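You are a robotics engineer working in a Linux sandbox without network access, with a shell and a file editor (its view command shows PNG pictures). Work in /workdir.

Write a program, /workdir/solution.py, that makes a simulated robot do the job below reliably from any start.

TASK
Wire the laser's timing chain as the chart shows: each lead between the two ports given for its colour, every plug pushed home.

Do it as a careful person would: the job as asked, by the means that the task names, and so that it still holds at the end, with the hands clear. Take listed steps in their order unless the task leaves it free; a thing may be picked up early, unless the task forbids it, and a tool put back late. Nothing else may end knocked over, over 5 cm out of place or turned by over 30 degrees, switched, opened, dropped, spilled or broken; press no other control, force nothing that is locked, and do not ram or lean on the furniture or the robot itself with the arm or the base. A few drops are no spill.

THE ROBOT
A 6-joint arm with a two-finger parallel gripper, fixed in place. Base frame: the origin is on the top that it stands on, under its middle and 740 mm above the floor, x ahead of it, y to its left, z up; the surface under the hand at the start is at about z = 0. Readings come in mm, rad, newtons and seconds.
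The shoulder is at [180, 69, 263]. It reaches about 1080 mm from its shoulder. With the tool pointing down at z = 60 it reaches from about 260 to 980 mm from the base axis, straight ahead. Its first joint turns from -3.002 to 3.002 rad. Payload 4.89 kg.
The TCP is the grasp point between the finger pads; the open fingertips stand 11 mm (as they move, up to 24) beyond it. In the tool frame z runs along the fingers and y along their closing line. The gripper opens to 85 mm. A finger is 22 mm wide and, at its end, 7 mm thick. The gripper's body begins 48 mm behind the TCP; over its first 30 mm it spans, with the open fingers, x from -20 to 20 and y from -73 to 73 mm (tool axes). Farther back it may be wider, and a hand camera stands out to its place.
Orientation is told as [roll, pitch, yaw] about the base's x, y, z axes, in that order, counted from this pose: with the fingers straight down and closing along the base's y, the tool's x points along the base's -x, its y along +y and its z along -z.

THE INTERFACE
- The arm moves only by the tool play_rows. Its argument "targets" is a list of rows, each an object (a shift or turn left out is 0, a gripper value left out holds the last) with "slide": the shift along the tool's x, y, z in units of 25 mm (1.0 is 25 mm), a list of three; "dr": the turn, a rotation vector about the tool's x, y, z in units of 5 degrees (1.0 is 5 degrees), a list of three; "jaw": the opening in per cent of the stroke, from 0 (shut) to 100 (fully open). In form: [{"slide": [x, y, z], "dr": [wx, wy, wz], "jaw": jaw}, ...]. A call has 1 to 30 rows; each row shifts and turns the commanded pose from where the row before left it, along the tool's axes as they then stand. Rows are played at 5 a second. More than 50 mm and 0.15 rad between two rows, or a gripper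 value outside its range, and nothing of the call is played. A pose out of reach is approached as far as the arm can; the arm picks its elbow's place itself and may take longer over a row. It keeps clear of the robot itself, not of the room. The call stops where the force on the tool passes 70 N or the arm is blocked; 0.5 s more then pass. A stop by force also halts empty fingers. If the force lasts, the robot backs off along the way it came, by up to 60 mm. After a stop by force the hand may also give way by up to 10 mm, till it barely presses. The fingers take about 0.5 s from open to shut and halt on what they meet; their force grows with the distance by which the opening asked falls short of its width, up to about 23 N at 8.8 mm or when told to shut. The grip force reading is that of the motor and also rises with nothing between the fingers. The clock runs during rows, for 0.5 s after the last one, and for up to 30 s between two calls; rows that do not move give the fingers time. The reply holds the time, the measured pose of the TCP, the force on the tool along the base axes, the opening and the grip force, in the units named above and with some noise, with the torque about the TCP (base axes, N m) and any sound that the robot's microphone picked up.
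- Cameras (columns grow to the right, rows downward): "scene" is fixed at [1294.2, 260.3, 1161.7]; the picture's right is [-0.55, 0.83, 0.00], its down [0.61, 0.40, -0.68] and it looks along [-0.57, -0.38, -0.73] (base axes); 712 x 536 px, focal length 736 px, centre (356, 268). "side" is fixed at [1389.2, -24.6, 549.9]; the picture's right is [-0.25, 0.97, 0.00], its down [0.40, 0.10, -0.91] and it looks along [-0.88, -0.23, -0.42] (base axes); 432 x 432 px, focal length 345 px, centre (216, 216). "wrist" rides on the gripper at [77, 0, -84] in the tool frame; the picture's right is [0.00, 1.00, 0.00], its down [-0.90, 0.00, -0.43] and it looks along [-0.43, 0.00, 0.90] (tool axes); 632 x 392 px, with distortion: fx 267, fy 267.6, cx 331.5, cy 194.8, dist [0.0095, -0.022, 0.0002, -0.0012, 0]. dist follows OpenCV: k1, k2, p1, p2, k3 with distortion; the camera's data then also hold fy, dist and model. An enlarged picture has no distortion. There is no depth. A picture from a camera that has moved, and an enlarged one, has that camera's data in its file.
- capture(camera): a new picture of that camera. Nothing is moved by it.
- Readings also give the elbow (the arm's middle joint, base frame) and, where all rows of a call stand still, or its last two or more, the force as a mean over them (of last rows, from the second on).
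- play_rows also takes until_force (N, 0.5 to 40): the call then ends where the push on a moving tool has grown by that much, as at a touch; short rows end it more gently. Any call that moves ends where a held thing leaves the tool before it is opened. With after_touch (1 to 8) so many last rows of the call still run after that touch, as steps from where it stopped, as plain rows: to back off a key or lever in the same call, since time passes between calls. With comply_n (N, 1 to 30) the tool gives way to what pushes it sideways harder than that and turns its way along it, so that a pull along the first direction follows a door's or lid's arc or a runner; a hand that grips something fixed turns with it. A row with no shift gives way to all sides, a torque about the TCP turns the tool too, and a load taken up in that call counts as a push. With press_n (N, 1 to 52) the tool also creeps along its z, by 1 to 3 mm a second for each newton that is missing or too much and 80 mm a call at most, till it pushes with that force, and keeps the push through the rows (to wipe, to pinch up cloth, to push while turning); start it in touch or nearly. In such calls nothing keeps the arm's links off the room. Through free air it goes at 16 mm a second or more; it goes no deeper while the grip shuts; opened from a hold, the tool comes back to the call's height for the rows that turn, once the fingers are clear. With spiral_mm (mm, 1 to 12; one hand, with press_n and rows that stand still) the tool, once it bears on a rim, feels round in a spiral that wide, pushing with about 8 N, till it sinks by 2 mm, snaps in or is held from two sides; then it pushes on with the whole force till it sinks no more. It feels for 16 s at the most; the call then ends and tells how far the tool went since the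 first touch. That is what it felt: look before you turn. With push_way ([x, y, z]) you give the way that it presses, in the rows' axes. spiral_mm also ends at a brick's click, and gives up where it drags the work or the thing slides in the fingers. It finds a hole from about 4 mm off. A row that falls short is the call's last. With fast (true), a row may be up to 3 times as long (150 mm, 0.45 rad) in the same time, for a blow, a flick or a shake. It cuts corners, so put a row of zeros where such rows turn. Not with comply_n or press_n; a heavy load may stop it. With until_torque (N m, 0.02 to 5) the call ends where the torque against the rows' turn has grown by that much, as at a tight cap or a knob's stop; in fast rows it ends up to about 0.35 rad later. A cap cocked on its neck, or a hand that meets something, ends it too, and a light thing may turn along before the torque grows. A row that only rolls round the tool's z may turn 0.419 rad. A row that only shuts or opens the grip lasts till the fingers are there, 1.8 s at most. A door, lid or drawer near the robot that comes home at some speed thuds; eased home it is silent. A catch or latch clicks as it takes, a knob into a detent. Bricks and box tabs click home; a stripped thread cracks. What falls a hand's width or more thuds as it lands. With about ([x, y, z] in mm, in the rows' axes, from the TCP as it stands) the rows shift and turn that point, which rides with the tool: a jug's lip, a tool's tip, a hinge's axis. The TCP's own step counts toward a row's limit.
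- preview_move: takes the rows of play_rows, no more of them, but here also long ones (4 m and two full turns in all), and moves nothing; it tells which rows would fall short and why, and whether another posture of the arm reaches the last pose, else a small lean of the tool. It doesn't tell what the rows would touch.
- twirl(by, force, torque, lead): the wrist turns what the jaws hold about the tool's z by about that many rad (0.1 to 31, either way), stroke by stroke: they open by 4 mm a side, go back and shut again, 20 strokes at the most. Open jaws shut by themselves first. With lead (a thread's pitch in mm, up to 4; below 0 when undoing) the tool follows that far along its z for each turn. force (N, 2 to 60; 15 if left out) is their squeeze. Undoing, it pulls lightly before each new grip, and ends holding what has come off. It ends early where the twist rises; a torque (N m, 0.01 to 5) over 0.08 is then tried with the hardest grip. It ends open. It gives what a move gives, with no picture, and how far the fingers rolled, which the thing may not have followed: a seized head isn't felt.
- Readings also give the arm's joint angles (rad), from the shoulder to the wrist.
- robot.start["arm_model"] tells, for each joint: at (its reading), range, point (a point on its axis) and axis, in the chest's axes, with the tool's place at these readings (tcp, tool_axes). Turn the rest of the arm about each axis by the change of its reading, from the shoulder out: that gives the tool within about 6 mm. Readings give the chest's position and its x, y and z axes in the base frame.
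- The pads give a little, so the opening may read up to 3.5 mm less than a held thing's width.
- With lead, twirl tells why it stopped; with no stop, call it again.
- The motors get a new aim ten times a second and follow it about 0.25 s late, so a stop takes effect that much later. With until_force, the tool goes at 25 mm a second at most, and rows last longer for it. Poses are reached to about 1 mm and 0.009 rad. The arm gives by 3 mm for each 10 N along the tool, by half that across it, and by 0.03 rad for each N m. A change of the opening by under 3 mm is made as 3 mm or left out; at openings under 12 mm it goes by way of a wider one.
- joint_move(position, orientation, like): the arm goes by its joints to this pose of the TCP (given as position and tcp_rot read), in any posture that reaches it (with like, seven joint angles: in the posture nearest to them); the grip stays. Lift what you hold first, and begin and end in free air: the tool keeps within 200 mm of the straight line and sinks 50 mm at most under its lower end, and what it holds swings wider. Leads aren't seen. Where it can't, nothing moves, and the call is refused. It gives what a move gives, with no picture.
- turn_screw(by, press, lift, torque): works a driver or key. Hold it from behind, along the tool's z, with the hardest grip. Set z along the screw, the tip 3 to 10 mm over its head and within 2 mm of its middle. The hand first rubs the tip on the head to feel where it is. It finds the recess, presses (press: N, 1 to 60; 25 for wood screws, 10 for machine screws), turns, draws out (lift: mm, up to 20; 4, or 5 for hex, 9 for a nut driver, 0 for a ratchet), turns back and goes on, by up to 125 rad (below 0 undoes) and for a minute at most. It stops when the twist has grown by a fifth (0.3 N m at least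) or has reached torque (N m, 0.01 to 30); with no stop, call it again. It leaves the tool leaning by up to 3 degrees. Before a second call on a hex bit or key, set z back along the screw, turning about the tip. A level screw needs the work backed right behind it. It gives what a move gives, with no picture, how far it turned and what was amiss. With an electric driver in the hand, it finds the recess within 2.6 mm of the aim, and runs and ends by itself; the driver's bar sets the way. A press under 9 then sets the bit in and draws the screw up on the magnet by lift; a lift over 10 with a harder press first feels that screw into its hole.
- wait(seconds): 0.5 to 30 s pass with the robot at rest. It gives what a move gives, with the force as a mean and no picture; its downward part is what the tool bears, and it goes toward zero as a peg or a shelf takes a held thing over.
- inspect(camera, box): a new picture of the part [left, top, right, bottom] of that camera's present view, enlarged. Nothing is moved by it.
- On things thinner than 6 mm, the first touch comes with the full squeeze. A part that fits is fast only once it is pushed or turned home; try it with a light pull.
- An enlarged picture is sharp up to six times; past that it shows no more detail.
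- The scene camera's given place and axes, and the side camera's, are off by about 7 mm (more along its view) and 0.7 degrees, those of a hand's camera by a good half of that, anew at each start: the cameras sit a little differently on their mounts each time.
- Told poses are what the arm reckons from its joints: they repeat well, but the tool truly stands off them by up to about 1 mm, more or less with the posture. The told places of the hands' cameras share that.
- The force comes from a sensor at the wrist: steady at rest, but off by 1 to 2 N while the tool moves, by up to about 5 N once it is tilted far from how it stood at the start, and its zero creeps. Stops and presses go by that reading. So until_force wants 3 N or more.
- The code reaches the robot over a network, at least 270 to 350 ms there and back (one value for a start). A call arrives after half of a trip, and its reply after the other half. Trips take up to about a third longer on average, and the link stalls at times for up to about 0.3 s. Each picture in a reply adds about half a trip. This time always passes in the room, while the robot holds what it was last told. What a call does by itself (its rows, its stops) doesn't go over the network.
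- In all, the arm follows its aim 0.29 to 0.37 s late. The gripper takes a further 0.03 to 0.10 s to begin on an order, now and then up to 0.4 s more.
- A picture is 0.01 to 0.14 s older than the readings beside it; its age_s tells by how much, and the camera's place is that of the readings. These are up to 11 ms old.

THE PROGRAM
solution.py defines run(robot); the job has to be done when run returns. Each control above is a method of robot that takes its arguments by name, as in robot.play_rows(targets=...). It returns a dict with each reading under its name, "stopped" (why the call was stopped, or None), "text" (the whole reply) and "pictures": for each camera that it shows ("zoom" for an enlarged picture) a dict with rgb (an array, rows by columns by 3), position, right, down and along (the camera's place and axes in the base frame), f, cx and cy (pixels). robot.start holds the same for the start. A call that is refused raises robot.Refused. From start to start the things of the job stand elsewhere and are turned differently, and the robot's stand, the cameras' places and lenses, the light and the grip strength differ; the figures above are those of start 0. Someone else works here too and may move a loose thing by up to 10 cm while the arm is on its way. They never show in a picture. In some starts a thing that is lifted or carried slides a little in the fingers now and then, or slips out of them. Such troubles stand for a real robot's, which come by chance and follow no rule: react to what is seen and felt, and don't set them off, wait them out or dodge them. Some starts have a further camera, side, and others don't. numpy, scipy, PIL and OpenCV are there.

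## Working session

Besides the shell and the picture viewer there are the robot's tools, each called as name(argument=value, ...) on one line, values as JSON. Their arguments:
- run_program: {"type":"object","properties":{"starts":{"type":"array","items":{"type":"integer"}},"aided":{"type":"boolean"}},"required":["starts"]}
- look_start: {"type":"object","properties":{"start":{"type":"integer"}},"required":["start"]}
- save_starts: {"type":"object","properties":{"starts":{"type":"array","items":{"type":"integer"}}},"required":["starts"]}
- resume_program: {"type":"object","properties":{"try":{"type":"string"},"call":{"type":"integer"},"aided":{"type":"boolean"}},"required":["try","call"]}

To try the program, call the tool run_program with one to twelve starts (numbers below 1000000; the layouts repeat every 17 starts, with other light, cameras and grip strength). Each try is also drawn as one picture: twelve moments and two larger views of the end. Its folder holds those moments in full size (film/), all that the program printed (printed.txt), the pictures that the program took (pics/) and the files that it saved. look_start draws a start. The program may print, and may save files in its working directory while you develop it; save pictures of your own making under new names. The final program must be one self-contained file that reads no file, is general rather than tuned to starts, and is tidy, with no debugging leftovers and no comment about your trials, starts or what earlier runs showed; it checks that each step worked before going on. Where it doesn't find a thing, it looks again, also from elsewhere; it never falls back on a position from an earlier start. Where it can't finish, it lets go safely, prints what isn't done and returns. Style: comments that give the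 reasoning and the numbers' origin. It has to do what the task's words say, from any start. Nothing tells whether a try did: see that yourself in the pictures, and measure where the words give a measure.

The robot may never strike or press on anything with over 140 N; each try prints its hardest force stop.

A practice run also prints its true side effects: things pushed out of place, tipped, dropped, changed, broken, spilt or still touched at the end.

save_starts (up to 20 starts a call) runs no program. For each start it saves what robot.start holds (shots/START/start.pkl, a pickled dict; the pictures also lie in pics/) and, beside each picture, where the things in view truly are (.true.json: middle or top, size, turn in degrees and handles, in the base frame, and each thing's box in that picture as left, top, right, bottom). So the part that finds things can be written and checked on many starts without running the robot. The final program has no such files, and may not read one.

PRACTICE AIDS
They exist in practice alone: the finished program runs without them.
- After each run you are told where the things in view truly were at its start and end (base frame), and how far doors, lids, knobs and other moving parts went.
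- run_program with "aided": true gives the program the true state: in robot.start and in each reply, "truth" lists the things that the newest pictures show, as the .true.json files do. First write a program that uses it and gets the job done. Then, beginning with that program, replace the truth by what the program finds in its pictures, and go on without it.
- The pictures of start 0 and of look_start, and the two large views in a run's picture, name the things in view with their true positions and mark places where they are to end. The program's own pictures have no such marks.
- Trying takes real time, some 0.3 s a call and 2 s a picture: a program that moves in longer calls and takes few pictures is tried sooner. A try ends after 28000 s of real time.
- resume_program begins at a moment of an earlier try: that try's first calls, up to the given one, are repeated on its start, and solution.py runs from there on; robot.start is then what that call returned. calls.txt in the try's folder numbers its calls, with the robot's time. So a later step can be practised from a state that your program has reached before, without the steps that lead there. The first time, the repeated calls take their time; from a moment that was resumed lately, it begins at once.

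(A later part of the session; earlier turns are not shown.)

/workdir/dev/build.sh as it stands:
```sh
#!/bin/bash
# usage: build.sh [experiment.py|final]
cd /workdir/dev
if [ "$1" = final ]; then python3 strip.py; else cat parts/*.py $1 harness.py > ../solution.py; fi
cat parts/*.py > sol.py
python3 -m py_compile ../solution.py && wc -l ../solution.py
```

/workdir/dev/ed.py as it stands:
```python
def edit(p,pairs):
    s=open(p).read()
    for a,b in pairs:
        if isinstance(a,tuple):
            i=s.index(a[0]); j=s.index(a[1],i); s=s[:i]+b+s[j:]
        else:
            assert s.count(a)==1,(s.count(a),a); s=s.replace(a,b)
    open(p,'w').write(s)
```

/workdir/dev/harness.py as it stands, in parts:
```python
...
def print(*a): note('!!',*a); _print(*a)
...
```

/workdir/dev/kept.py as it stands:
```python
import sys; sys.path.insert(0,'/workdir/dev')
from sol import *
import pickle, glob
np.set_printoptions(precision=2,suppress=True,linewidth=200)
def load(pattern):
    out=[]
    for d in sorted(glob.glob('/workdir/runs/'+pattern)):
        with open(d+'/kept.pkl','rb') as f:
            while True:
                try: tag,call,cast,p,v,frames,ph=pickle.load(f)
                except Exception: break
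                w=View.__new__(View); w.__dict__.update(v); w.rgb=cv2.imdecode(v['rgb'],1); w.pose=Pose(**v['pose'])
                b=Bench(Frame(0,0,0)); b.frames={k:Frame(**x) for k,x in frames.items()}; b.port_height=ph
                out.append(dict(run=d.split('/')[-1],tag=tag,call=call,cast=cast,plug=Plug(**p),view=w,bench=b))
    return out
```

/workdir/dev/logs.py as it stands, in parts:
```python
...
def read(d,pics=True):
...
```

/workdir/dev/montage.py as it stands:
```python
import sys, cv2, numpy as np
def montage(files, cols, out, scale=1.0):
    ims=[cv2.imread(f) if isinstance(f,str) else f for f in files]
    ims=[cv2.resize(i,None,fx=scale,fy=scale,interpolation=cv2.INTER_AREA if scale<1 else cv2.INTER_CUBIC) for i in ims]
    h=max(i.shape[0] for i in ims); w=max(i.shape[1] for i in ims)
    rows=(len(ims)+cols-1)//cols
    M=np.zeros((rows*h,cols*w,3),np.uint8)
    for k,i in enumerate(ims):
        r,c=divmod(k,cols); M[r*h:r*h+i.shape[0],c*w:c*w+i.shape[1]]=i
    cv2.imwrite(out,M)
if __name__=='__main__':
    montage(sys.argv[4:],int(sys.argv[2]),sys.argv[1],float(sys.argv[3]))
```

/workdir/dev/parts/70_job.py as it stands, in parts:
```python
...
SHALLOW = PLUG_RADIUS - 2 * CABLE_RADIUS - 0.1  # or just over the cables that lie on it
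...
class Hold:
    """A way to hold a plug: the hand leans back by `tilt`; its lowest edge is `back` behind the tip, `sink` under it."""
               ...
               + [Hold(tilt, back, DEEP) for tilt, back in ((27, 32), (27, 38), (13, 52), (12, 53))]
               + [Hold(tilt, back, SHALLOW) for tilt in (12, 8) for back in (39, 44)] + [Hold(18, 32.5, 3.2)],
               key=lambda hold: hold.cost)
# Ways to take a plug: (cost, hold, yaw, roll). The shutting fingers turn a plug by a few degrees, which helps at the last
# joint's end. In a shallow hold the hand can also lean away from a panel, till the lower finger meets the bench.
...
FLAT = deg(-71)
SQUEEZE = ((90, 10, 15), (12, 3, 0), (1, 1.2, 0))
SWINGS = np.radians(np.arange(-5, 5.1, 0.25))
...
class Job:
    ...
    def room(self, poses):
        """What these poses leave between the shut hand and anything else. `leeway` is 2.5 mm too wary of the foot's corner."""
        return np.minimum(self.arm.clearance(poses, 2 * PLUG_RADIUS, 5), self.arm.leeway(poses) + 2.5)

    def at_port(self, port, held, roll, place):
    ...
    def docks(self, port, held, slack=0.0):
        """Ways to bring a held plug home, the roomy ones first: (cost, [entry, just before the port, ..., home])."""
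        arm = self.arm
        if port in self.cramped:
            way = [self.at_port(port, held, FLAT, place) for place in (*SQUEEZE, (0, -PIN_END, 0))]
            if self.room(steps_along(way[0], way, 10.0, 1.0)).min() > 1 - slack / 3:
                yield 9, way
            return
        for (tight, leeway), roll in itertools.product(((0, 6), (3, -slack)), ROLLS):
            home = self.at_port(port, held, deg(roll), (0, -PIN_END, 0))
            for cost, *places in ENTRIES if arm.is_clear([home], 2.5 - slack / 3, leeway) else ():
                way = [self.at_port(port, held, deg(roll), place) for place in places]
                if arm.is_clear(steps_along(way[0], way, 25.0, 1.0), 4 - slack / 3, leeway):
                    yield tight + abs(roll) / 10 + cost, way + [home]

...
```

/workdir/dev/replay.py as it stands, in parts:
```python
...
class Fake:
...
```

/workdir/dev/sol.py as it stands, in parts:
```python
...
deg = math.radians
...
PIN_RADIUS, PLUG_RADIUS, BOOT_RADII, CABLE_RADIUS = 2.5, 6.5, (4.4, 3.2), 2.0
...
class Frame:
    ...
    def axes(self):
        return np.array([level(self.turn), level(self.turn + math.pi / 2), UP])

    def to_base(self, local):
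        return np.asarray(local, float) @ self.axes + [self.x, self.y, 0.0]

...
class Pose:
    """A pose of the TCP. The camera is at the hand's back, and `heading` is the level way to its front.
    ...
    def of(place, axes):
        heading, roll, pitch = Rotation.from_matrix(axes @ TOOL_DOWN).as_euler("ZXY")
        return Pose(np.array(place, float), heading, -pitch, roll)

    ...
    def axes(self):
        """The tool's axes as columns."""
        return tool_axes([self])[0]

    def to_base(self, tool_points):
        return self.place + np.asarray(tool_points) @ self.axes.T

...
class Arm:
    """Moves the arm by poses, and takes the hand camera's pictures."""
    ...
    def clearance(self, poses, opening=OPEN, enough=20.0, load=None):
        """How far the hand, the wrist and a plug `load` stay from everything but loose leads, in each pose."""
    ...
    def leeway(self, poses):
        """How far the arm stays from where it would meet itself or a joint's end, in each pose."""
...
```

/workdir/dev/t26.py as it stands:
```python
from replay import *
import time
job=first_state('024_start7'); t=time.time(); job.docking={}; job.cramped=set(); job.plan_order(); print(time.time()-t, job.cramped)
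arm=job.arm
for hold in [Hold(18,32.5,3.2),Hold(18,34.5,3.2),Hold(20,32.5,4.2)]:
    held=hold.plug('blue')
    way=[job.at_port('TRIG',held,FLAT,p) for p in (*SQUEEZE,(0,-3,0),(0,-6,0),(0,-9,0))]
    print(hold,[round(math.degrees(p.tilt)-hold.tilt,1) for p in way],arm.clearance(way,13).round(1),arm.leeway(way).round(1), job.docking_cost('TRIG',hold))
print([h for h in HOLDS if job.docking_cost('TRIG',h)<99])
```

```bash
cd /workdir/dev; for s in 7 24 41; do echo "--- $s"; grep -A12 "== blue TRIG" ../runs/034_start$s/notes.txt | cut -c1-220 | awk '/==/ && !/blue TRIG/ {skip=1} /== blue TRIG/ {skip=0} !skip'; grep "sits TRIG" ../runs/034_start$s/notes.txt | cut -c1-140; done; cat pic.py
```

```text
--- 7
[194] == blue TRIG [-21.  94.] 27 0.97 
[198]   measured [ 524.8 -209.5    5.3] 1.0 2 [1.   1.   1.   1.   0.96 0.93 0.93]
[199]   hold Hold(tilt=18, back=32.5, sink=3.2) 0 0
[206]   held [ 1.1  0.7 -1.6] 3.1 0.46 12.7 34.6
[206]   ports []
[207]   start [ 1.1  0.5 -0.4] [1.  1.2 0. ] -5.0 [2.8 2.3] None False
[217]   push True 0.6/0 -0.9/2 -1.6/4 -2.5/6 -3.9/9 -4.7/13 -5.1/15 -9.3/10 -9.5/13 -9.5/18 [ 1. 18.  3.]
[222]   sits TRIG [1.3 0.4 0.1] [1.   0.09 0.15 0.42 0.31 0.29 0.43]
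[222]   sits TRIG [ 1.2  8.3 -1.6] [0.73 0.   0.08 0.5  0.08 0.29 0.14]
[224]   sits TRIG [ 0.9  0.1 -0.2] [0.55 0.55 1.   0.   0.   0.   0.  ]
[222]   sits TRIG [1.3 0.4 0.1] [1.   0.09 0.15 0.42 0.31 0.29 0.43]
[222]   sits TRIG [ 1.2  8.3 -1.6] [0.73 0.   0.08 0.5  0.08 0.29 0.14]
[224]   sits TRIG [ 0.9  0.1 -0.2] [0.55 0.55 1.   0.   0.   0.   0.  ]
[456]   sits TRIG [ 0.7  0.2 -0.1] [0.55 0.55 1.   0.   0.   0.   0.  ]
--- 24
[192] == blue TRIG [-32. 109.] 27 0.98 
[196]   measured [ 513.3 -196.3    5.7] 0.2 2 [1.   1.   1.   0.96 0.96 0.93 1.  ]
[197]   hold Hold(tilt=18, back=32.5, sink=3.2) 0 0
[204]   held [ 0.5 -0.4 -0.8] 2.7 0.49 12.8 42.0
[204]   ports []
[205]   start [1.6 1.1 0.2] [1.  1.2 0. ] -5.0 [2. 2.] None False
[215]   push True 1.2/0 -0.0/0 -1.5/3 -1.8/6 -3.1/9 -4.5/10 -5.1/12 -5.6/15 -9.1/10 -9.6/14 [-3. 14.  8.]
[220]   sits TRIG [ 1.1 -0.7  0.9] [1.   0.   0.23 0.42 0.15 0.43 0.57]
[220]   sits TRIG [2.2 4.1 0.2] [0.91 0.   0.08 0.33 0.08 0.   0.43]
[222]   sits TRIG [ 0.9  0.1 -0.1] [0.64 0.55 1.   0.   0.   0.   0.  ]
[220]   sits TRIG [ 1.1 -0.7  0.9] [1.   0.   0.23 0.42 0.15 0.43 0.57]
[220]   sits TRIG [2.2 4.1 0.2] [0.91 0.   0.08 0.33 0.08 0.   0.43]
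[222]   sits TRIG [ 0.9  0.1 -0.1] [0.64 0.55 1.   0.   0.   0.   0.  ]
[452]   sits TRIG [ 0.8  0.4 -0.2] [0.73 0.55 1.   0.   0.   0.   0.  ]
--- 41
[211] == blue TRIG [-24.  83.] 24 0.99 
[215]   measured [ 520.9 -221.5    5.5] 0.8 2 [1.   1.   1.   0.96 0.88 0.79 0.93]
[216]   hold Hold(tilt=18, back=32.5, sink=3.2) 0 0
[222] !! blue lead to TRIG: the port can't be reached with the plug held so
[226] == blue TRIG [-19.  79.] 24 0.98 
[230]   measured [ 525.9 -224.9    5.1] 1.1 2 [1.   1.   1.   1.   0.81 0.93 1.  ]
[231]   hold Hold(tilt=18, back=32.5, sink=3.2) 0 0
[238]   held [ 0.2  0.4 -1.5] 3.5 0.47 12.7 29.5
[238]   ports []
[239]   start [1.1 0.8 0.4] [1.  1.2 0. ] -5.0 [3.3 3. ] None False
[249]   push True 0.9/0 -0.2/2 -1.5/3 -2.4/5 -3.6/8 -4.3/11 -5.5/14 -8.0/12 -9.6/10 -9.7/15 [-0. 15.  3.]
[254]   sits TRIG [ 0.2  0.3 -0.2] [0.09 0.   0.08 0.08 0.15 0.   0.  ]
[254]   sits TRIG [-0.3  7.6 -0.1] [0.09 0.09 0.   0.17 0.   0.   0.14]
[256]   sits TRIG [ 0.4 -0.3 -0.2] [0.73 0.55 1.   0.   0.   0.   0.  ]
[254]   sits TRIG [ 0.2  0.3 -0.2] [0.09 0.   0.08 0.08 0.15 0.   0.  ]
[254]   sits TRIG [-0.3  7.6 -0.1] [0.09 0.09 0.   0.17 0.   0.   0.14]
[256]   sits TRIG [ 0.4 -0.3 -0.2] [0.73 0.55 1.   0.   0.   0.   0.  ]
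[514]   sits TRIG [ 0.7  0.1 -0.1] [0.64 0.55 1.   0.   0.   0.   0.  ]
"""pic.py cols scale run:call ...  -> montage of the last picture taken at or before each call"""
import sys; sys.path.insert(0,'/workdir/dev')
import logs, cv2, numpy as np
from montage import montage
cols,scale=int(sys.argv[1]),float(sys.argv[2]); cache={}; ims=[]; run=None
for a in sys.argv[3:]:
    if ':' in a: run,a=a.split(':')
    if run not in cache: cache[run]=[e for e in logs.read(run,False) if not isinstance(e[2],str)]
    L=cache[run]; i=min(int(a),len(L)-1)
    while not L[i][2].get('pictures'): i-=1
    im=cv2.imdecode(list(L[i][2]['pictures'].values())[0]['rgb'],1)[...,::-1].copy()
    im=cv2.resize(im,None,fx=scale,fy=scale,interpolation=cv2.INTER_AREA)
    cv2.putText(im,f'{run[4:]}:{i}',(4,16),0,0.5,(255,0,255),1); ims.append(im)
montage(ims,cols,'/workdir/dev/m1.png')
```

```bash
cd /workdir/dev; python3 pic.py 3 0.7 034_start7:206 222 224 034_start24:204 220 452 034_start41:238 254 514; python3 logs.py 034_start41 214 223 | cut -c1-260
```

```text
214 play_rows 2 {} t 430.8 [521.2, -221.1, 88.6] [0.002, -0.313, -1.15] F [0.1, -1.0, -0.6] w 18.5  {}
215 inspect {'camera': 'wrist', 'box': [228, 82, 449, 219]}
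216 preview 15 every row is in reach
217 play_rows 1 {} t 433.4 [520.2, -221.2, 70.0] [-0.002, -0.333, -1.141] F [0.1, -0.9, -0.4] w 18.5  {}
218 play_rows 1 {'until_force': 6.0} t 436.1 [520.3, -220.9, 28.8] [-0.002, -0.333, -1.141] F [-0.3, -0.7, -0.3] w 18.5  {}
219 play_rows 1 {} t 437.6 [520.3, -220.9, 28.7] [-0.005, -0.325, -1.141] F [0.2, -0.8, -0.1] w 12.7  {}
220 play_rows 1 {} t 438.9 [520.7, -221.5, 32.8] [-0.005, -0.325, -1.141] F [0.5, -0.6, -1.3] w 12.7  {}
221 preview 16 would fall short: row 15 (row 15: the arm would meet the robot's body; short by 11.0 mm and 0.017 rad; another posture of the arm reaches the last pose)
222 preview 16 would fall short: row 15 (row 15: the arm would meet the robot's body; short by 11.0 mm and 0.017 rad; another posture of the arm reaches the last pose)
```

View /workdir/dev/m1.png

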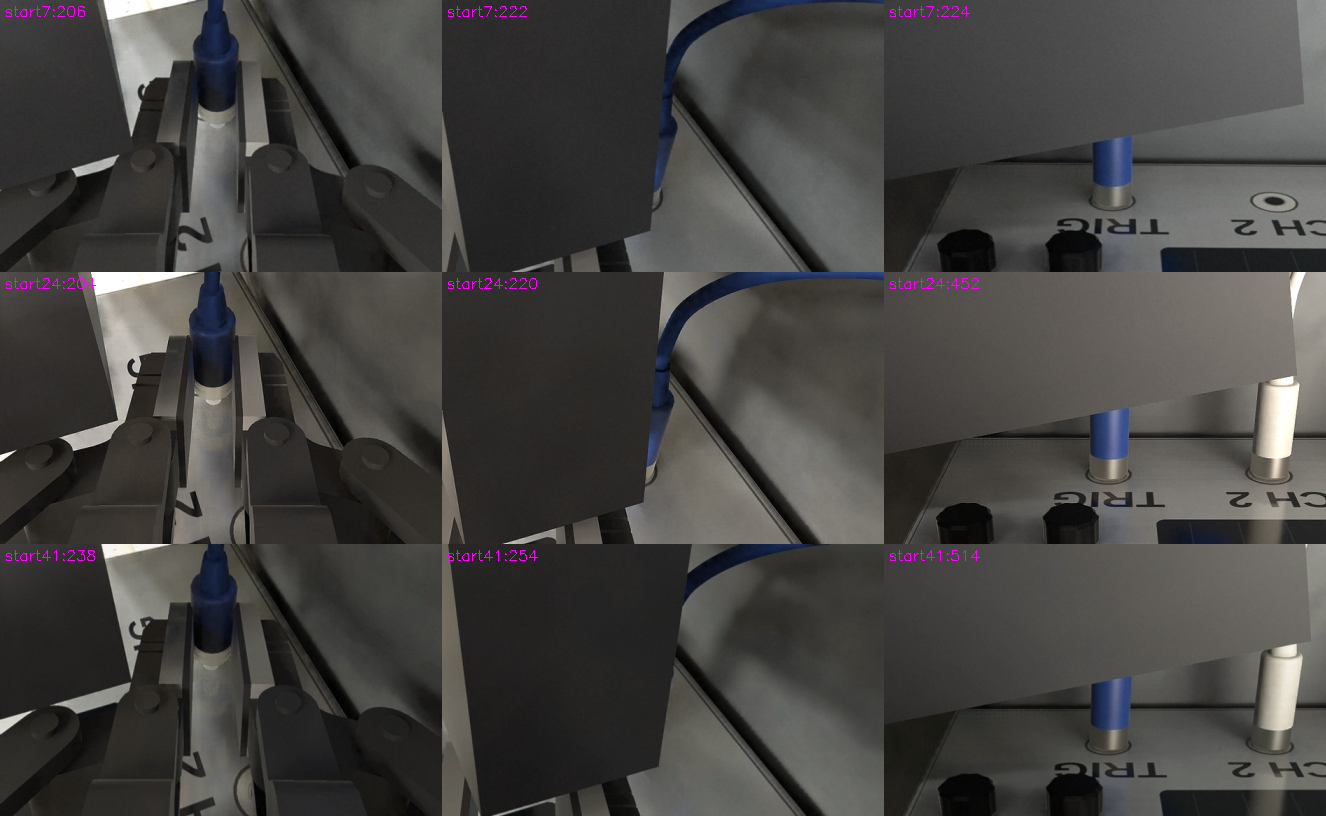

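```bash
cd /workdir/dev; cat > t27.py <<'EOF'
from replay import *
import re
np.set_printoptions(precision=1,suppress=True,linewidth=200)
for run in sys.argv[1:]:
    L=logs.read(run,False); R=Fake(); R.start=logs.read(run)[0][2]; arm=Arm(R)
    for i,(n,kw,rep) in enumerate(L):
        if isinstance(rep,dict) and 'position' in rep and n!='preview_move': arm.reading=rep
        if n=='preview_move' and isinstance(rep,dict):
            p=arm.now; ps=[]
            for r in kw['targets']:
                p=Pose.of(p.to_base(np.array(r['slide'])*25),p.axes@Rotation.from_rotvec(np.array(r['dr'])*deg(5)).as_matrix()); ps.append(p)
            if abs(ps[-1].roll)>deg(68): print(run,i,arm.leeway(ps[-3:]),rep['text'][:110])
EOF
python3 t27.py 034_start7 034_start24 034_start41; python3 t27.py 033_start24 | awk '{ print $(5), $6, $7,$8,$9,$10,$11,$12,$13,$14,$15,$16,$17,$18,$19,$20,$21,$22,$23,$24,$25}' | head -24 | cut -c1-130
```

```text
034_start7 199 [ 5.4 -0.8 -0.1] every row is in reach
034_start7 204 [ 6.3 -0.3  0.1] every row is in reach
034_start7 220 [13.1 18.  17. ] every row is in reach
034_start24 197 [ 5.1 -1.2 -0.6] every row is in reach
034_start24 202 [ 5.5 -0.8 -0.3] every row is in reach
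034_start24 218 [11.9 18.3 16. ] every row is in reach
034_start41 216 [ 5.8 -0.6 -0.1] every row is in reach
034_start41 221 [ 5.7 -0.7 -0.3] would fall short: row 15 (row 15: the arm would meet the robot's body; short by 11.0 mm and 0.017 rad; another
034_start41 222 [ 5.7 -0.7 -0.3] would fall short: row 15 (row 15: the arm would meet the robot's body; short by 11.0 mm and 0.017 rad; another
034_start41 231 [ 5.8 -0.6 -0.1] every row is in reach
034_start41 236 [ 7.  -0.   0.4] every row is in reach
034_start41 252 [13.6 17.7 16.9] every row is in reach
-1.3] every row is in reach               
-4.1] would fall short: row 6 (row 6: the arm would meet the robot's body; short by 4.0 mm and 0.0
-2.7] every row is in reach               
-3.4] every row is in reach               
-3.8] would fall short: row 6 (row 6: the arm would meet the robot's body; short by 4.0 mm and 0.0
-1.1] every row is in reach               
-3.4] would fall short: row 6 (row 6: the arm would meet the robot's body; short by 5.0 mm and 0.0
-2.3] would fall short: row 6 (row 6: the arm would meet the robot's body; short by 4.0 mm and 0.0
-1.7] every row is in reach               
-2. ] would fall short: row 6 (row 6: the arm would meet the robot's body; short by 4.0 mm and
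-0.9] would fall short: row 6 (row 6: the arm would meet the robot's body; short by 7.0 mm and 0.0
1.1] every row is in reach               
0. ] would fall short: row 6 (row 6: the arm would meet the robot's body; short by 5.0 mm and
0.5] would fall short: row 6 (row 6: the arm would meet the robot's body; short by 4.0 mm and 0.0
0.8] would fall short: row 6 (row 6: the arm would meet the robot's body; short by 4.0 mm and 0.0
-1.8] would fall short: row 6 (row 6: the arm would meet the robot's body; short by 19.0 mm and 0.0
0.2] would fall short: row 6 (row 6: the arm would meet the robot's body; short by 16.0 mm and 0.0
0.5] would fall short: row 6 (row 6: the arm would meet the robot's body; short by 13.0 mm and 0.0
0.6] would fall short: row 6 (row 6: the arm would meet the robot's body; short by 13.0 mm and 0.0
0.7] would fall short: row 6 (row 6: the arm would meet the robot's body; short by 12.0 mm and 0.0
-1.6] every row is in reach               
-4.8] would fall short: row 6 (row 6: the arm would meet the robot's body; short by 4.0 mm and 0.0
-4.1] would fall short: row 6 (row 6: the arm would meet the robot's body; short by 3.0 mm and 0.0
-1.2] every row is in reach               
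```

```bash
cd /workdir/dev; python3 - <<'EOF'
from ed import edit
edit('parts/70_job.py',[
('''               + [Hold(tilt, back, SHALLOW) for tilt in (12, 8) for back in (39, 44)] + [Hold(18, 32.5, 3.2)],
               key=lambda hold: hold.cost)
''','''               + [Hold(tilt, back, SHALLOW) for tilt, back in ((12, 39), (12, 44), (8, 39), (8, 44), (17, 32.5))],
               key=lambda hold: hold.cost)
'''),
('''        """What these poses leave between the shut hand and anything else. `leeway` is 2.5 mm too wary of the foot's corner."""
        return np.minimum(self.arm.clearance(poses, 2 * PLUG_RADIUS, 5), self.arm.leeway(poses) + 2.5)
''','''        """What these poses leave round the shut hand. Leeway counts for more, as the robot keeps a margin of its own."""
        return np.minimum(self.arm.clearance(poses, 2 * PLUG_RADIUS, 5), self.arm.leeway(poses) + 1.5)
'''),
('(1, 1.2, 0))','(1.3, 1, 0))'),
('> 1 - slack / 3:','> 0.6 - slack / 4:'),
])
EOF
./build.sh empty.py; sed -i 's/for hold in \[Hold(18,32.5,3.2).*\]:/for hold in [Hold(17,32.5,SHALLOW),Hold(17,34.5,3.2),Hold(20,32.5,1.5),Hold(20,31,3.2)]:/' t26.py; python3 t26.py; sed -i "s/024_start7/034_start41/" t26.py; python3 t26.py
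```

```text
1900 ../solution.py
costs {'TRIG': 12.5, 'CH 2': 7.0, 'MONITOR': 1.0, 'CH 1': 2.0} {'CH 2': {'TRIG'}, 'CH 1': {'TRIG', 'CH 2'}}
10.28943943977356 {'TRIG'}
Hold(tilt=17, back=32.5, sink=2.4) [0.0, -0.8, -1.2, 0.5, 2.0, 3.5] [15.9  4.4  1.7  1.3  1.4  1.5] [31.7  5.6 -0.3 -0.4 -0.1  0.3] 9
Hold(tilt=17, back=34.5, sink=3.2) [0.0, -1.7, -2.5, -0.8, 0.8, 2.5] [18.   4.5  1.1  0.7  0.8  1.4] [31.9  5.2 -0.6 -0.8 -0.5 -0.4] 9
Hold(tilt=20, back=32.5, sink=1.5) [0.0, -3.0, -3.8, -2.0, -0.5, 1.0] [18.8  5.   2.7  2.4  2.6  2.7] [29.7  6.9  0.9  0.5  0.6  0.9] 9
Hold(tilt=20, back=31, sink=3.2) [0.0, -3.0, -3.5, -1.8, 0.0, 1.2] [18.3  4.4  1.8  1.5  2.1  1.4] [29.4  6.1  0.2  0.1  0.1  0.9] 9
[Hold(tilt=17, back=32.5, sink=2.4)]
costs {'TRIG': 12.5, 'CH 2': 5.0, 'MONITOR': 1.0, 'CH 1': 2.0} {'CH 2': {'TRIG'}, 'CH 1': {'CH 2', 'TRIG'}}
10.421713829040527 {'TRIG'}
Hold(tilt=17, back=32.5, sink=2.4) [0.0, -0.8, -1.2, 0.5, 2.0, 3.5] [15.9  4.6  1.7  1.3  1.4  1.5] [31.8  6.  -0.1 -0.3 -0.   0.4] 9
Hold(tilt=17, back=34.5, sink=3.2) [0.0, -1.5, -2.5, -0.8, 0.8, 2.5] [18.1  4.6  1.1  0.7  0.8  1.4] [31.9  5.3 -0.3 -0.6 -0.4 -0.4] 9
Hold(tilt=20, back=32.5, sink=1.5) [0.0, -2.5, -3.8, -2.0, -0.5, 1.0] [19.   5.   2.7  2.4  2.6  2.7] [29.8  6.7  1.2  0.7  0.8  1. ] 9
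Hold(tilt=20, back=31, sink=3.2) [0.0, -3.0, -3.5, -1.5, 0.0, 1.2] [18.5  4.6  1.8  2.   2.1  1.4] [29.5  6.5  0.5 -0.1  0.2  0.9] 9
[Hold(tilt=17, back=32.5, sink=2.4)]
```

run_program(starts=[58,75,1007,1008,22,39,55,72,53,70], aided=true)

```text
start 58: the program ran to its end; ended at 1285 s after 659 calls; force stops 0; side effects: none; picture: runs/035_start58/film.png
truly, at the start (base frame, mm): green lead middle [838.0, -11.0, 3.0]; green plug middle [681.0, 18.0, 7.0], turned -82.0 degrees; green plug middle [679.0, -25.0, 7.0], turned 77.0 degrees; white lead middle [245.0, -24.0, 3.0]; white plug middle [386.0, 59.0, 7.0], turned -79.0 degrees; white plug middle [396.0, 17.0, 7.0], turned 107.0 degrees; red lead middle [622.0, -248.0, 3.0]; red plug middle [468.0, -211.0, 7.0], turned 78.0 degrees; red plug middle [459.0, -253.0, 7.0], turned 34.0 degrees; orange lead middle [317.0, -2.0, 4.0]; orange plug middle [471.0, -51.0, 6.0], turned -113.0 degrees; orange plug middle [449.0, -89.0, 7.0], turned -112.0 degrees; yellow lead middle [815.0, -228.0, 3.0]; yellow plug middle [658.0, -193.0, 7.0], turned -53.0 degrees; yellow plug middle [656.0, -246.0, 7.0], turned 114.0 degrees; blue lead middle [236.0, -205.0, 3.0]
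truly, at the end (base frame, mm): green lead middle [464.0, -152.0, 20.0]; green plug middle [370.0, -288.0, 40.0], turned -179.0 degrees; green plug middle [545.0, -288.0, 40.0], turned 21.0 degrees; white lead middle [347.0, -197.0, 17.0]; white plug middle [455.0, -288.0, 40.0], turned 1.0 degrees; white plug middle [469.0, -284.0, 7.0], turned -142.0 degrees; red lead middle [776.0, -238.0, 13.0]; red plug middle [815.0, -288.0, 40.0], turned 80.0 degrees; red plug middle [635.0, -288.0, 40.0], turned 0.0 degrees; orange lead middle [253.0, -184.0, 18.0]; orange plug middle [310.0, -288.0, 39.0], turned 63.0 degrees; orange plug middle [208.0, -266.0, 40.0], turned -11.0 degrees; yellow lead middle [741.0, -203.0, 14.0]; yellow plug middle [755.0, -288.0, 40.0], turned 4.0 degrees; yellow plug middle [591.0, -288.0, 40.0], turned 6.0 degrees; blue lead middle [307.0, -188.0, 13.0]
white lead to E: the plug has slid out of line in the fingers
white lead to CH 2: the lead is caught
white lead to CH 2: the lead is caught
white lead to CH 2: the fingers shut to 2.5 mm
white lead to CH 2: the plug is not where it was seen
white lead to CH 2: the plug is not where it was seen
white lead to CH 2: the fingers shut to 2.5 mm
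white lead to CH 2: the plug is not where it was seen
white lead to CH 2: the fingers shut to 2.9 mm
white lead to CH 2: the fingers shut to 2.9 mm
Not done: no plug is home in CH 2.
real 1012 s, cpu 117 s

start 75: the program ran to its end; ended at 882 s after 444 calls; force stops 0; side effects: none; picture: runs/035_start75/film.png
truly, at the start (base frame, mm): green lead middle [838.0, -11.0, 3.0]; green plug middle [681.0, 18.0, 7.0], turned -82.0 degrees; green plug middle [679.0, -25.0, 7.0], turned 77.0 degrees; white lead middle [245.0, -24.0, 3.0]; white plug middle [386.0, 59.0, 7.0], turned -79.0 degrees; white plug middle [396.0, 17.0, 7.0], turned 107.0 degrees; red lead middle [622.0, -248.0, 3.0]; red plug middle [468.0, -211.0, 7.0], turned 78.0 degrees; red plug middle [459.0, -253.0, 7.0], turned 34.0 degrees; orange lead middle [317.0, -2.0, 4.0]; orange plug middle [471.0, -51.0, 6.0], turned -113.0 degrees; orange plug middle [449.0, -89.0, 7.0], turned -112.0 degrees; yellow lead middle [815.0, -228.0, 3.0]; yellow plug middle [658.0, -193.0, 7.0], turned -53.0 degrees; yellow plug middle [656.0, -246.0, 7.0], turned 114.0 degrees; blue lead middle [236.0, -205.0, 3.0]
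truly, at the end (base frame, mm): green lead middle [409.0, -215.0, 28.0]; green plug middle [370.0, -288.0, 40.0], turned 9.0 degrees; green plug middle [545.0, -288.0, 40.0], turned 9.0 degrees; white lead middle [295.0, -184.0, 23.0]; white plug middle [154.0, -255.0, 40.0], turned -10.0 degrees; white plug middle [455.0, -288.0, 40.0], turned 22.0 degrees; red lead middle [744.0, -249.0, 20.0]; red plug middle [815.0, -288.0, 40.0], turned 175.0 degrees; red plug middle [635.0, -288.0, 40.0], turned -1.0 degrees; orange lead middle [251.0, -157.0, 23.0]; orange plug middle [208.0, -266.0, 40.0], turned -13.0 degrees; orange plug middle [310.0, -288.0, 40.0], turned 177.0 degrees; yellow lead middle [743.0, -194.0, 15.0]; yellow plug middle [755.0, -288.0, 40.0], turned 176.0 degrees; yellow plug middle [591.0, -288.0, 39.0], turned 13.0 degrees; blue lead middle [306.0, -187.0, 18.0]
All twelve plugs are home.
real 741 s, cpu 80 s

start 1007: the program ran to its end; ended at 1008 s after 536 calls; force stops 0; side effects: none; picture: runs/035_start1007/film.png
truly, at the start (base frame, mm): green lead middle [505.0, -556.0, 3.0]; green plug middle [432.0, -413.0, 7.0], turned -135.0 degrees; green plug middle [397.0, -438.0, 7.0], turned 24.0 degrees; white lead middle [198.0, -111.0, 3.0]; white plug middle [288.0, -243.0, 7.0], turned 36.0 degrees; white plug middle [250.0, -262.0, 7.0], turned -162.0 degrees; red lead middle [297.0, -598.0, 3.0]; red plug middle [241.0, -444.0, 6.0], turned 26.0 degrees; red plug middle [205.0, -471.0, 6.0], turned 26.0 degrees; orange lead middle [111.0, -240.0, 3.0]; orange plug middle [232.0, -345.0, 7.0], turned 50.0 degrees; orange plug middle [199.0, -374.0, 7.0], turned -148.0 degrees; yellow lead middle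 [325.0, -775.0, 3.0]; yellow plug middle [309.0, -615.0, 7.0], turned 7.0 degrees; yellow plug middle [266.0, -626.0, 7.0], turned -133.0 degrees; blue lead middle [-44.0, -316.0, 3.0]
truly, at the end (base frame, mm): green lead middle [219.0, -435.0, 20.0]; green plug middle [58.0, -465.0, 40.0], turned 135.0 degrees; green plug middle [182.0, -589.0, 40.0], turned 88.0 degrees; white lead middle [30.0, -337.0, 18.0]; white plug middle [-94.0, -313.0, 40.0], turned -43.0 degrees; white plug middle [118.0, -525.0, 40.0], turned 134.0 degrees; red lead middle [408.0, -696.0, 16.0]; red plug middle [373.0, -780.0, 40.0], turned 135.0 degrees; red plug middle [245.0, -653.0, 40.0], turned 132.0 degrees; orange lead middle [85.0, -281.0, 15.0]; orange plug middle [-55.0, -352.0, 40.0], turned -43.0 degrees; orange plug middle [15.0, -423.0, 39.0], turned -38.0 degrees; yellow lead middle [338.0, -714.0, 10.0]; yellow plug middle [330.0, -738.0, 40.0], turned 85.0 degrees; yellow plug middle [214.0, -621.0, 40.0], turned -44.0 degrees; blue lead middle [20.0, -369.0, 19.0]
All twelve plugs are home.
real 724 s, cpu 92 s

start 1008: the program ran to its end; ended at 977 s after 473 calls; force stops 0; side effects: none; picture: runs/035_start1008/film.png
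truly, at the start (base frame, mm): green lead middle [700.0, 5.0, 3.0]; green plug middle [553.0, -59.0, 7.0], turned -49.0 degrees; green plug middle [575.0, -96.0, 7.0], turned 111.0 degrees; white lead middle [300.0, -70.0, 3.0]; white plug middle [461.0, -39.0, 6.0], turned 93.0 degrees; white plug middle [456.0, -83.0, 6.0], turned 93.0 degrees; red lead middle [723.0, -288.0, 4.0]; red plug middle [592.0, -187.0, 7.0], turned -116.0 degrees; red plug middle [584.0, -222.0, 7.0], turned 105.0 degrees; orange lead middle [336.0, -149.0, 3.0]; orange plug middle [486.0, -205.0, 6.0], turned -114.0 degrees; orange plug middle [466.0, -242.0, 6.0], turned -118.0 degrees; yellow lead middle [656.0, -285.0, 3.0]; yellow plug middle [492.0, -301.0, 7.0], turned -72.0 degrees; yellow plug middle [511.0, -344.0, 7.0], turned 97.0 degrees; blue lead middle [248.0, -324.0, 3.0]
truly, at the end (base frame, mm): green lead middle [459.0, -250.0, 21.0]; green plug middle [370.0, -388.0, 40.0], turned -176.0 degrees; green plug middle [545.0, -388.0, 40.0], turned 23.0 degrees; white lead middle [297.0, -281.0, 20.0]; white plug middle [155.0, -388.0, 40.0], turned 2.0 degrees; white plug middle [455.0, -388.0, 40.0], turned 12.0 degrees; red lead middle [742.0, -304.0, 17.0]; red plug middle [635.0, -388.0, 40.0], turned -180.0 degrees; red plug middle [818.0, -345.0, 40.0], turned -57.0 degrees; orange lead middle [270.0, -240.0, 16.0]; orange plug middle [210.0, -388.0, 40.0], turned 176.0 degrees; orange plug middle [310.0, -388.0, 40.0], turned 178.0 degrees; yellow lead middle [700.0, -283.0, 12.0]; yellow plug middle [758.0, -345.0, 40.0], turned 174.0 degrees; yellow plug middle [590.0, -388.0, 40.0], turned 161.0 degrees; blue lead middle [299.0, -301.0, 28.0]
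All twelve plugs are home.
real 726 s, cpu 76 s

start 22: the program ran to its end; ended at 856 s after 443 calls; force stops 0; side effects: none; picture: runs/035_start22/film.png
truly, at the start (base frame, mm): green lead middle [700.0, 5.0, 3.0]; green plug middle [553.0, -59.0, 7.0], turned -49.0 degrees; green plug middle [575.0, -96.0, 7.0], turned 111.0 degrees; white lead middle [300.0, -70.0, 3.0]; white plug middle [461.0, -39.0, 6.0], turned 93.0 degrees; white plug middle [456.0, -83.0, 6.0], turned 93.0 degrees; red lead middle [723.0, -288.0, 4.0]; red plug middle [592.0, -187.0, 7.0], turned -116.0 degrees; red plug middle [584.0, -222.0, 7.0], turned 105.0 degrees; orange lead middle [336.0, -149.0, 3.0]; orange plug middle [486.0, -205.0, 6.0], turned -114.0 degrees; orange plug middle [466.0, -242.0, 6.0], turned -118.0 degrees; yellow lead middle [656.0, -285.0, 3.0]; yellow plug middle [492.0, -301.0, 7.0], turned -72.0 degrees; yellow plug middle [511.0, -344.0, 7.0], turned 97.0 degrees; blue lead middle [248.0, -324.0, 3.0]
truly, at the end (base frame, mm): green lead middle [462.0, -237.0, 14.0]; green plug middle [370.0, -388.0, 39.0], turned 170.0 degrees; green plug middle [545.0, -388.0, 40.0], turned 37.0 degrees; white lead middle [296.0, -278.0, 25.0]; white plug middle [155.0, -388.0, 40.0], turned 179.0 degrees; white plug middle [455.0, -388.0, 40.0], turned 4.0 degrees; red lead middle [751.0, -303.0, 17.0]; red plug middle [818.0, -345.0, 40.0], turned -38.0 degrees; red plug middle [635.0, -388.0, 40.0], turned 0.0 degrees; orange lead middle [265.0, -239.0, 20.0]; orange plug middle [210.0, -388.0, 40.0], turned 177.0 degrees; orange plug middle [310.0, -388.0, 40.0], turned 176.0 degrees; yellow lead middle [703.0, -275.0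, 13.0]; yellow plug middle [758.0, -345.0, 40.0], turned 3.0 degrees; yellow plug middle [590.0, -388.0, 40.0], turned 166.0 degrees; blue lead middle [299.0, -309.0, 28.0]
All twelve plugs are home.
real 640 s, cpu 57 s

start 39: the program ran to its end; ended at 3061 s after 1328 calls; force stops 1, the hardest at 70 N; side effects: none; picture: runs/035_start39/film.png
truly, at the start (base frame, mm): green lead middle [700.0, 5.0, 3.0]; green plug middle [553.0, -59.0, 7.0], turned -49.0 degrees; green plug middle [575.0, -96.0, 7.0], turned 111.0 degrees; white lead middle [300.0, -70.0, 3.0]; white plug middle [461.0, -39.0, 6.0], turned 93.0 degrees; white plug middle [456.0, -83.0, 6.0], turned 93.0 degrees; red lead middle [723.0, -288.0, 4.0]; red plug middle [592.0, -187.0, 7.0], turned -116.0 degrees; red plug middle [584.0, -222.0, 7.0], turned 105.0 degrees; orange lead middle [336.0, -149.0, 3.0]; orange plug middle [486.0, -205.0, 6.0], turned -114.0 degrees; orange plug middle [466.0, -242.0, 6.0], turned -118.0 degrees; yellow lead middle [656.0, -285.0, 3.0]; yellow plug middle [492.0, -301.0, 7.0], turned -72.0 degrees; yellow plug middle [511.0, -344.0, 7.0], turned 97.0 degrees; blue lead middle [248.0, -324.0, 3.0]
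truly, at the end (base frame, mm): green lead middle [623.0, -188.0, 4.0]; green plug middle [500.0, -23.0, 7.0], turned -116.0 degrees; green plug middle [483.0, -356.0, 7.0], turned -53.0 degrees; white lead middle [369.0, -135.0, 7.0]; white plug middle [255.0, -238.0, 8.0], turned -74.0 degrees; white plug middle [358.0, -296.0, 8.0], turned -58.0 degrees; red lead middle [717.0, -177.0, 4.0]; red plug middle [589.0, -60.0, 7.0], turned -147.0 degrees; red plug middle [593.0, -295.0, 6.0], turned 144.0 degrees; orange lead middle [348.0, -132.0, 5.0]; orange plug middle [255.0, -267.0, 7.0], turned 144.0 degrees; orange plug middle [403.0, -279.0, 7.0], turned 30.0 degrees; yellow lead middle [605.0, -201.0, 10.0]; yellow plug middle [438.0, -193.0, 7.0], turned -69.0 degrees; yellow plug middle [564.0, -304.0, 9.0], turned 5.0 degrees; blue lead middle [406.0, -231.0, 8.0]
ine in the fingers
orange lead to MONITOR: the plug has slid out of line in the fingers
green lead to C: the plug has slid out of line in the fingers
orange lead to MONITOR: the plug has slid out of line in the fingers
red lead to LAMP: the plug is not where it was seen
red lead to A: the fingers came down on something
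white lead to E: the plug has slid out of line in the fingers
white lead to E: the plug has slid out of line in the fingers
white lead to E: the fingers came down on something
green lead to C: the fingers came down on something
red lead to A: the fingers came down on something
white lead to E: the plug is not where it was seen
white lead to E: the plug has slid out of line in the fingers
white lead to E: the plug has slid out of line in the fingers
white lead to E: the plug has slid out of line in the fingers
white lead to E: the plug has slid out of line in the fingers
white lead to E: the plug has slid out of line in the fingers
red lead to A: the fingers came down on something
white lead to E: the plug has slid out of line in the fingers
white lead to E: the plug has slid out of line in the fingers
white lead to E: the plug has slid out of line in the fingers
red lead to A: the fingers came down on something
green lead to C: the lead is caught
green lead to C: the plug has slid out of line in the fingers
red lead to LAMP: the plug is not where it was seen
orange lead to MONITOR: the plug has slid out of line in the fingers
yellow lead to Q-SWITCH: the plug is not where it was seen
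green lead to C: the plug has slid out of line in the fingers
green lead to C: the plug has slid out of line in the fingers
green lead to C: the plug has slid out of line in the fingers
green lead to C: the plug has slid out of line in the fingers
yellow lead to B: the plug is not where it was seen
yellow lead to Q-SWITCH: the lead is caught
blue lead to D: the fingers came down on something
blue lead to D: the plug has slid out of line in the fingers
blue lead to D: the plug has slid out of line in the fingers
yellow lead to Q-SWITCH: the fingers shut to 2.7 mm
red lead to A: the plug has slid out of line in the fingers
yellow lead to Q-SWITCH: the plug is not where it was seen
red lead to A: the plug is not where it was seen
red lead to A: the plug has slid out of line in the fingers
yellow lead to B: the plug has slid out of line in the fingers
Not done: no plug is home in A, LAMP, B, Q-SWITCH, C, GATE, D, TRIG, E, CH 2, MONITOR, CH 1.
real 2645 s, cpu 508 s

start 55: the program ran to its end; ended at 60 s after 45 calls; force stops 0; side effects: none; picture: runs/035_start55/film.png
truly, at the start (base frame, mm): green lead middle [505.0, -556.0, 3.0]; green plug middle [432.0, -414.0, 7.0], turned -135.0 degrees; green plug middle [397.0, -438.0, 7.0], turned 24.0 degrees; white lead middle [198.0, -111.0, 3.0]; white plug middle [288.0, -243.0, 7.0], turned 36.0 degrees; white plug middle [250.0, -262.0, 7.0], turned -162.0 degrees; red lead middle [297.0, -598.0, 3.0]; red plug middle [241.0, -444.0, 6.0], turned 26.0 degrees; red plug middle [205.0, -471.0, 6.0], turned 26.0 degrees; orange lead middle [111.0, -240.0, 3.0]; orange plug middle [232.0, -345.0, 7.0], turned 50.0 degrees; orange plug middle [199.0, -374.0, 7.0], turned -148.0 degrees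; yellow lead middle [325.0, -775.0, 3.0]; yellow plug middle [309.0, -615.0, 7.0], turned 7.0 degrees; yellow plug middle [266.0, -626.0, 7.0], turned -133.0 degrees; blue lead middle [-45.0, -316.0, 3.0]
truly, at the end (base frame, mm): green lead middle [505.0, -556.0, 3.0]; green plug middle [432.0, -414.0, 7.0], turned -135.0 degrees; green plug middle [397.0, -438.0, 7.0], turned 24.0 degrees; white lead middle [198.0, -111.0, 3.0]; white plug middle [288.0, -243.0, 7.0], turned 36.0 degrees; white plug middle [250.0, -262.0, 7.0], turned -162.0 degrees; red lead middle [297.0, -598.0, 3.0]; red plug middle [241.0, -444.0, 6.0], turned 26.0 degrees; red plug middle [205.0, -471.0, 6.0], turned 26.0 degrees; orange lead middle [111.0, -240.0, 3.0]; orange plug middle [232.0, -345.0, 7.0], turned 50.0 degrees; orange plug middle [199.0, -374.0, 7.0], turned -148.0 degrees; yellow lead middle [325.0, -775.0, 3.0]; yellow plug middle [309.0, -615.0, 7.0], turned 7.0 degrees; yellow plug middle [266.0, -626.0, 7.0], turned -133.0 degrees; blue lead middle [-45.0, -316.0, 3.0]
Not done: no lead is wired, as the ports ['CH 1', 'CH 2', 'TRIG'] were not seen well.
real 34 s, cpu 5 s

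start 72: the program ran to its end; ended at 1095 s after 591 calls; force stops 0; side effects: none; picture: runs/035_start72/film.png
truly, at the start (base frame, mm): green lead middle [505.0, -556.0, 3.0]; green plug middle [432.0, -413.0, 7.0], turned -135.0 degrees; green plug middle [397.0, -438.0, 7.0], turned 24.0 degrees; white lead middle [198.0, -111.0, 3.0]; white plug middle [288.0, -243.0, 7.0], turned 36.0 degrees; white plug middle [250.0, -262.0, 7.0], turned -162.0 degrees; red lead middle [297.0, -598.0, 3.0]; red plug middle [241.0, -444.0, 6.0], turned 26.0 degrees; red plug middle [205.0, -471.0, 6.0], turned 26.0 degrees; orange lead middle [111.0, -240.0, 3.0]; orange plug middle [232.0, -345.0, 7.0], turned 50.0 degrees; orange plug middle [199.0, -374.0, 7.0], turned -148.0 degrees; yellow lead middle [325.0, -775.0, 3.0]; yellow plug middle [309.0, -615.0, 7.0], turned 7.0 degrees; yellow plug middle [266.0, -626.0, 7.0], turned -133.0 degrees; blue lead middle [-44.0, -316.0, 3.0]
truly, at the end (base frame, mm): green lead middle [216.0, -433.0, 20.0]; green plug middle [58.0, -465.0, 40.0], turned -43.0 degrees; green plug middle [182.0, -589.0, 40.0], turned -10.0 degrees; white lead middle [34.0, -336.0, 18.0]; white plug middle [-94.0, -314.0, 40.0], turned -45.0 degrees; white plug middle [118.0, -526.0, 40.0], turned 134.0 degrees; red lead middle [408.0, -697.0, 16.0]; red plug middle [373.0, -780.0, 40.0], turned 129.0 degrees; red plug middle [246.0, -653.0, 40.0], turned 131.0 degrees; orange lead middle [84.0, -280.0, 16.0]; orange plug middle [-55.0, -353.0, 40.0], turned -45.0 degrees; orange plug middle [15.0, -423.0, 40.0], turned -44.0 degrees; yellow lead middle [338.0, -714.0, 10.0]; yellow plug middle [330.0, -738.0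, 40.0], turned -45.0 degrees; yellow plug middle [214.0, -621.0, 40.0], turned -45.0 degrees; blue lead middle [74.0, -326.0, 17.0]
white lead to CH 2: the fingers shut to 3.1 mm
white lead to CH 2: the hand can't get there
All twelve plugs are home.
real 822 s, cpu 106 s

start 53: the program ran to its end; ended at 1186 s after 710 calls; force stops 0; side effects: none; picture: runs/035_start53/film.png
truly, at the start (base frame, mm): green lead middle [699.0, 75.0, 3.0]; green plug middle [556.0, 2.0, 7.0], turned -45.0 degrees; green plug middle [581.0, -33.0, 7.0], turned 114.0 degrees; white lead middle [254.0, -31.0, 3.0]; white plug middle [414.0, -33.0, 7.0], turned 90.0 degrees; white plug middle [407.0, -76.0, 7.0], turned -108.0 degrees; red lead middle [648.0, -178.0, 3.0]; red plug middle [490.0, -152.0, 7.0], turned -82.0 degrees; red plug middle [489.0, -195.0, 7.0], turned 78.0 degrees; orange lead middle [167.0, -181.0, 3.0]; orange plug middle [320.0, -132.0, 7.0], turned 109.0 degrees; orange plug middle [327.0, -175.0, 7.0], turned -89.0 degrees; yellow lead middle [726.0, -287.0, 3.0]; yellow plug middle [576.0, -256.0, 7.0], turned -103.0 degrees; yellow plug middle [563.0, -297.0, 7.0], turned 69.0 degrees; blue lead middle [192.0, -314.0, 3.0]
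truly, at the end (base frame, mm): green lead middle [411.0, -187.0, 15.0]; green plug middle [320.0, -338.0, 40.0], turned 4.0 degrees; green plug middle [495.0, -338.0, 40.0], turned 175.0 degrees; white lead middle [251.0, -234.0, 14.0]; white plug middle [105.0, -338.0, 40.0], turned 0.0 degrees; white plug middle [405.0, -338.0, 40.0], turned 174.0 degrees; red lead middle [669.0, -198.0, 16.0]; red plug middle [765.0, -338.0, 40.0], turned 178.0 degrees; red plug middle [585.0, -338.0, 39.0], turned 140.0 degrees; orange lead middle [198.0, -189.0, 14.0]; orange plug middle [160.0, -338.0, 39.0], turned 9.0 degrees; orange plug middle [260.0, -338.0, 39.0], turned 10.0 degrees; yellow lead middle [636.0, -204.0, 15.0]; yellow plug middle [705.0, -338.0, 40.0], turned 3.0 degrees; yellow plug middle [540.0, -338.0, 40.0], turned 4.0 degrees; blue lead middle [241.0, -276.0, 22.0]
white lead to CH 2: the lead is caught
white lead to CH 2: the plug doesn't go into the port
All twelve plugs are home.
real 990 s, cpu 76 s

start 70: the program ran to its end; ended at 1543 s after 722 calls; force stops 0; side effects: none; picture: runs/035_start70/film.png
truly, at the start (base frame, mm): green lead middle [699.0, 75.0, 3.0]; green plug middle [556.0, 2.0, 7.0], turned -45.0 degrees; green plug middle [581.0, -33.0, 7.0], turned 114.0 degrees; white lead middle [254.0, -31.0, 3.0]; white plug middle [414.0, -33.0, 7.0], turned 90.0 degrees; white plug middle [407.0, -76.0, 7.0], turned -108.0 degrees; red lead middle [648.0, -178.0, 3.0]; red plug middle [490.0, -152.0, 7.0], turned -82.0 degrees; red plug middle [489.0, -195.0, 7.0], turned 78.0 degrees; orange lead middle [167.0, -181.0, 3.0]; orange plug middle [320.0, -132.0, 7.0], turned 109.0 degrees; orange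 plug middle [327.0, -175.0, 7.0], turned -89.0 degrees; yellow lead middle [726.0, -287.0, 3.0]; yellow plug middle [576.0, -256.0, 7.0], turned -103.0 degrees; yellow plug middle [563.0, -297.0, 7.0], turned 69.0 degrees; blue lead middle [192.0, -314.0, 3.0]
truly, at the end (base frame, mm): green lead middle [417.0, -202.0, 21.0]; green plug middle [320.0, -338.0, 40.0], turned -167.0 degrees; green plug middle [495.0, -338.0, 40.0], turned 46.0 degrees; white lead middle [393.0, -165.0, 9.0]; white plug middle [255.0, -192.0, 7.0], turned -92.0 degrees; white plug middle [405.0, -338.0, 40.0], turned 36.0 degrees; red lead middle [696.0, -218.0, 17.0]; red plug middle [585.0, -338.0, 40.0], turned 12.0 degrees; red plug middle [765.0, -338.0, 40.0], turned 0.0 degrees; orange lead middle [216.0, -189.0, 15.0]; orange plug middle [160.0, -338.0, 40.0], turned 3.0 degrees; orange plug middle [260.0, -338.0, 40.0], turned 172.0 degrees; yellow lead middle [669.0, -225.0, 15.0]; yellow plug middle [705.0, -338.0, 39.0], turned 156.0 degrees; yellow plug middle [540.0, -338.0, 40.0], turned 2.0 degrees; blue lead middle [248.0, -263.0, 15.0]
white lead to CH 2: the port can't be reached with the plug held so
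white lead to CH 2: the lead is caught
white lead to CH 2: the lead is caught
white lead to CH 2: the port can't be reached with the plug held so
white lead to CH 2: the port can't be reached with the plug held so
white lead to CH 2: the port can't be reached with the plug held so
white lead to CH 2: the port can't be reached with the plug held so
white lead to CH 2: the port can't be reached with the plug held so
Not done: no plug is home in CH 2.
real 1119 s, cpu 132 s
```

```bash
cd /workdir/dev; grep -e "  held" ../runs/035_start39/notes.txt | head -12; grep -e "measured" ../runs/035_start39/notes.txt | head -5; c=$(grep -e "  held" ../runs/035_start39/notes.txt | head -60 | awk 'NR%8==1' | sed 's/^\[\([0-9]*\)\].*/\1/' | head -6 | tr '\n' ' '); python3 pic.py 3 0.7 035_start39:$c; grep -n -i "force\|stopp" ../runs/035_start39/calls.txt | head -3; python3 - <<'EOF'
import logs
L=logs.read('035_start39',False)
for i,(n,kw,rep) in enumerate(x for x in L if not isinstance(x[2],str)):
    if rep.get('stopped') and '70' in str(rep['stopped']) or (rep.get('stopped') and 'until' not in str(kw)): print(i,n,rep['stopped'],rep['position'],rep['ft_force'])
EOF
```

```text
[45]   held [  1.6   1.2 -10.5] 26.1 0.31 12.7 28.9
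[70]   held [ 1.6  1.2 -7.8] 20.2 0.3 12.7 29.0
[91]   held [ 2.1  1.1 -9.7] 25.0 0.31 12.7 29.0
[143]   held [ 0.6  1.2 -8.5] 21.2 0.26 12.7 28.7
[164]   held [ 1.1  1.2 -7.8] 20.2 0.23 12.7 28.1
[185]   held [  1.4   1.1 -10.1] 24.9 0.24 12.7 28.4
[206]   held [  1.4   1.1 -10.4] 25.7 0.27 12.7 29.4
[227]   held [  0.7   1.2 -11. ] 26.1 0.26 12.7 28.6
[248]   held [ 2.2  1.1 -8.9] 23.4 0.25 12.7 28.7
[269]   held [ 1.5  1.2 -8.8] 22.0 0.24 12.7 29.0
[315]   held [-0.4  1.4  1.4] -2.2 0.26 12.7 29.1
[336]   held [ 1.1  1.3 -9. ] 22.1 0.3 12.7 28.8
[39]   measured [ 465.2 -238.7    2.9] 1.4 2 [1.   1.   0.96 0.96 0.92 0.71 1.  ]
[64]   measured [ 316.4 -281.5    6. ] 4.3 2 [0.95 1.   0.96 0.96 1.   0.93 1.  ]
[85]   measured [ 481.  -218.     3.9] 0.4 2 [0.95 1.   0.96 1.   0.81 0.93 1.  ]
[109]   measured [ 515.9 -345.6    1.4] 1.7 2 [1.   0.82 1.   0.96 0.73 0.5  0.86]
[124]   measured [ 496.7 -302.8    2.8] 0.8 2 [1.   0.91 0.92 0.79 0.85 0.57 1.  ]
1036 play_rows stopped in row 1: the force on the tool passed its limit at 70 N (the readings are from after the stop); the commanded pose is now the measured one [548.3, -274.5, 37.4] [0.9, -0.3, 2.0]
```

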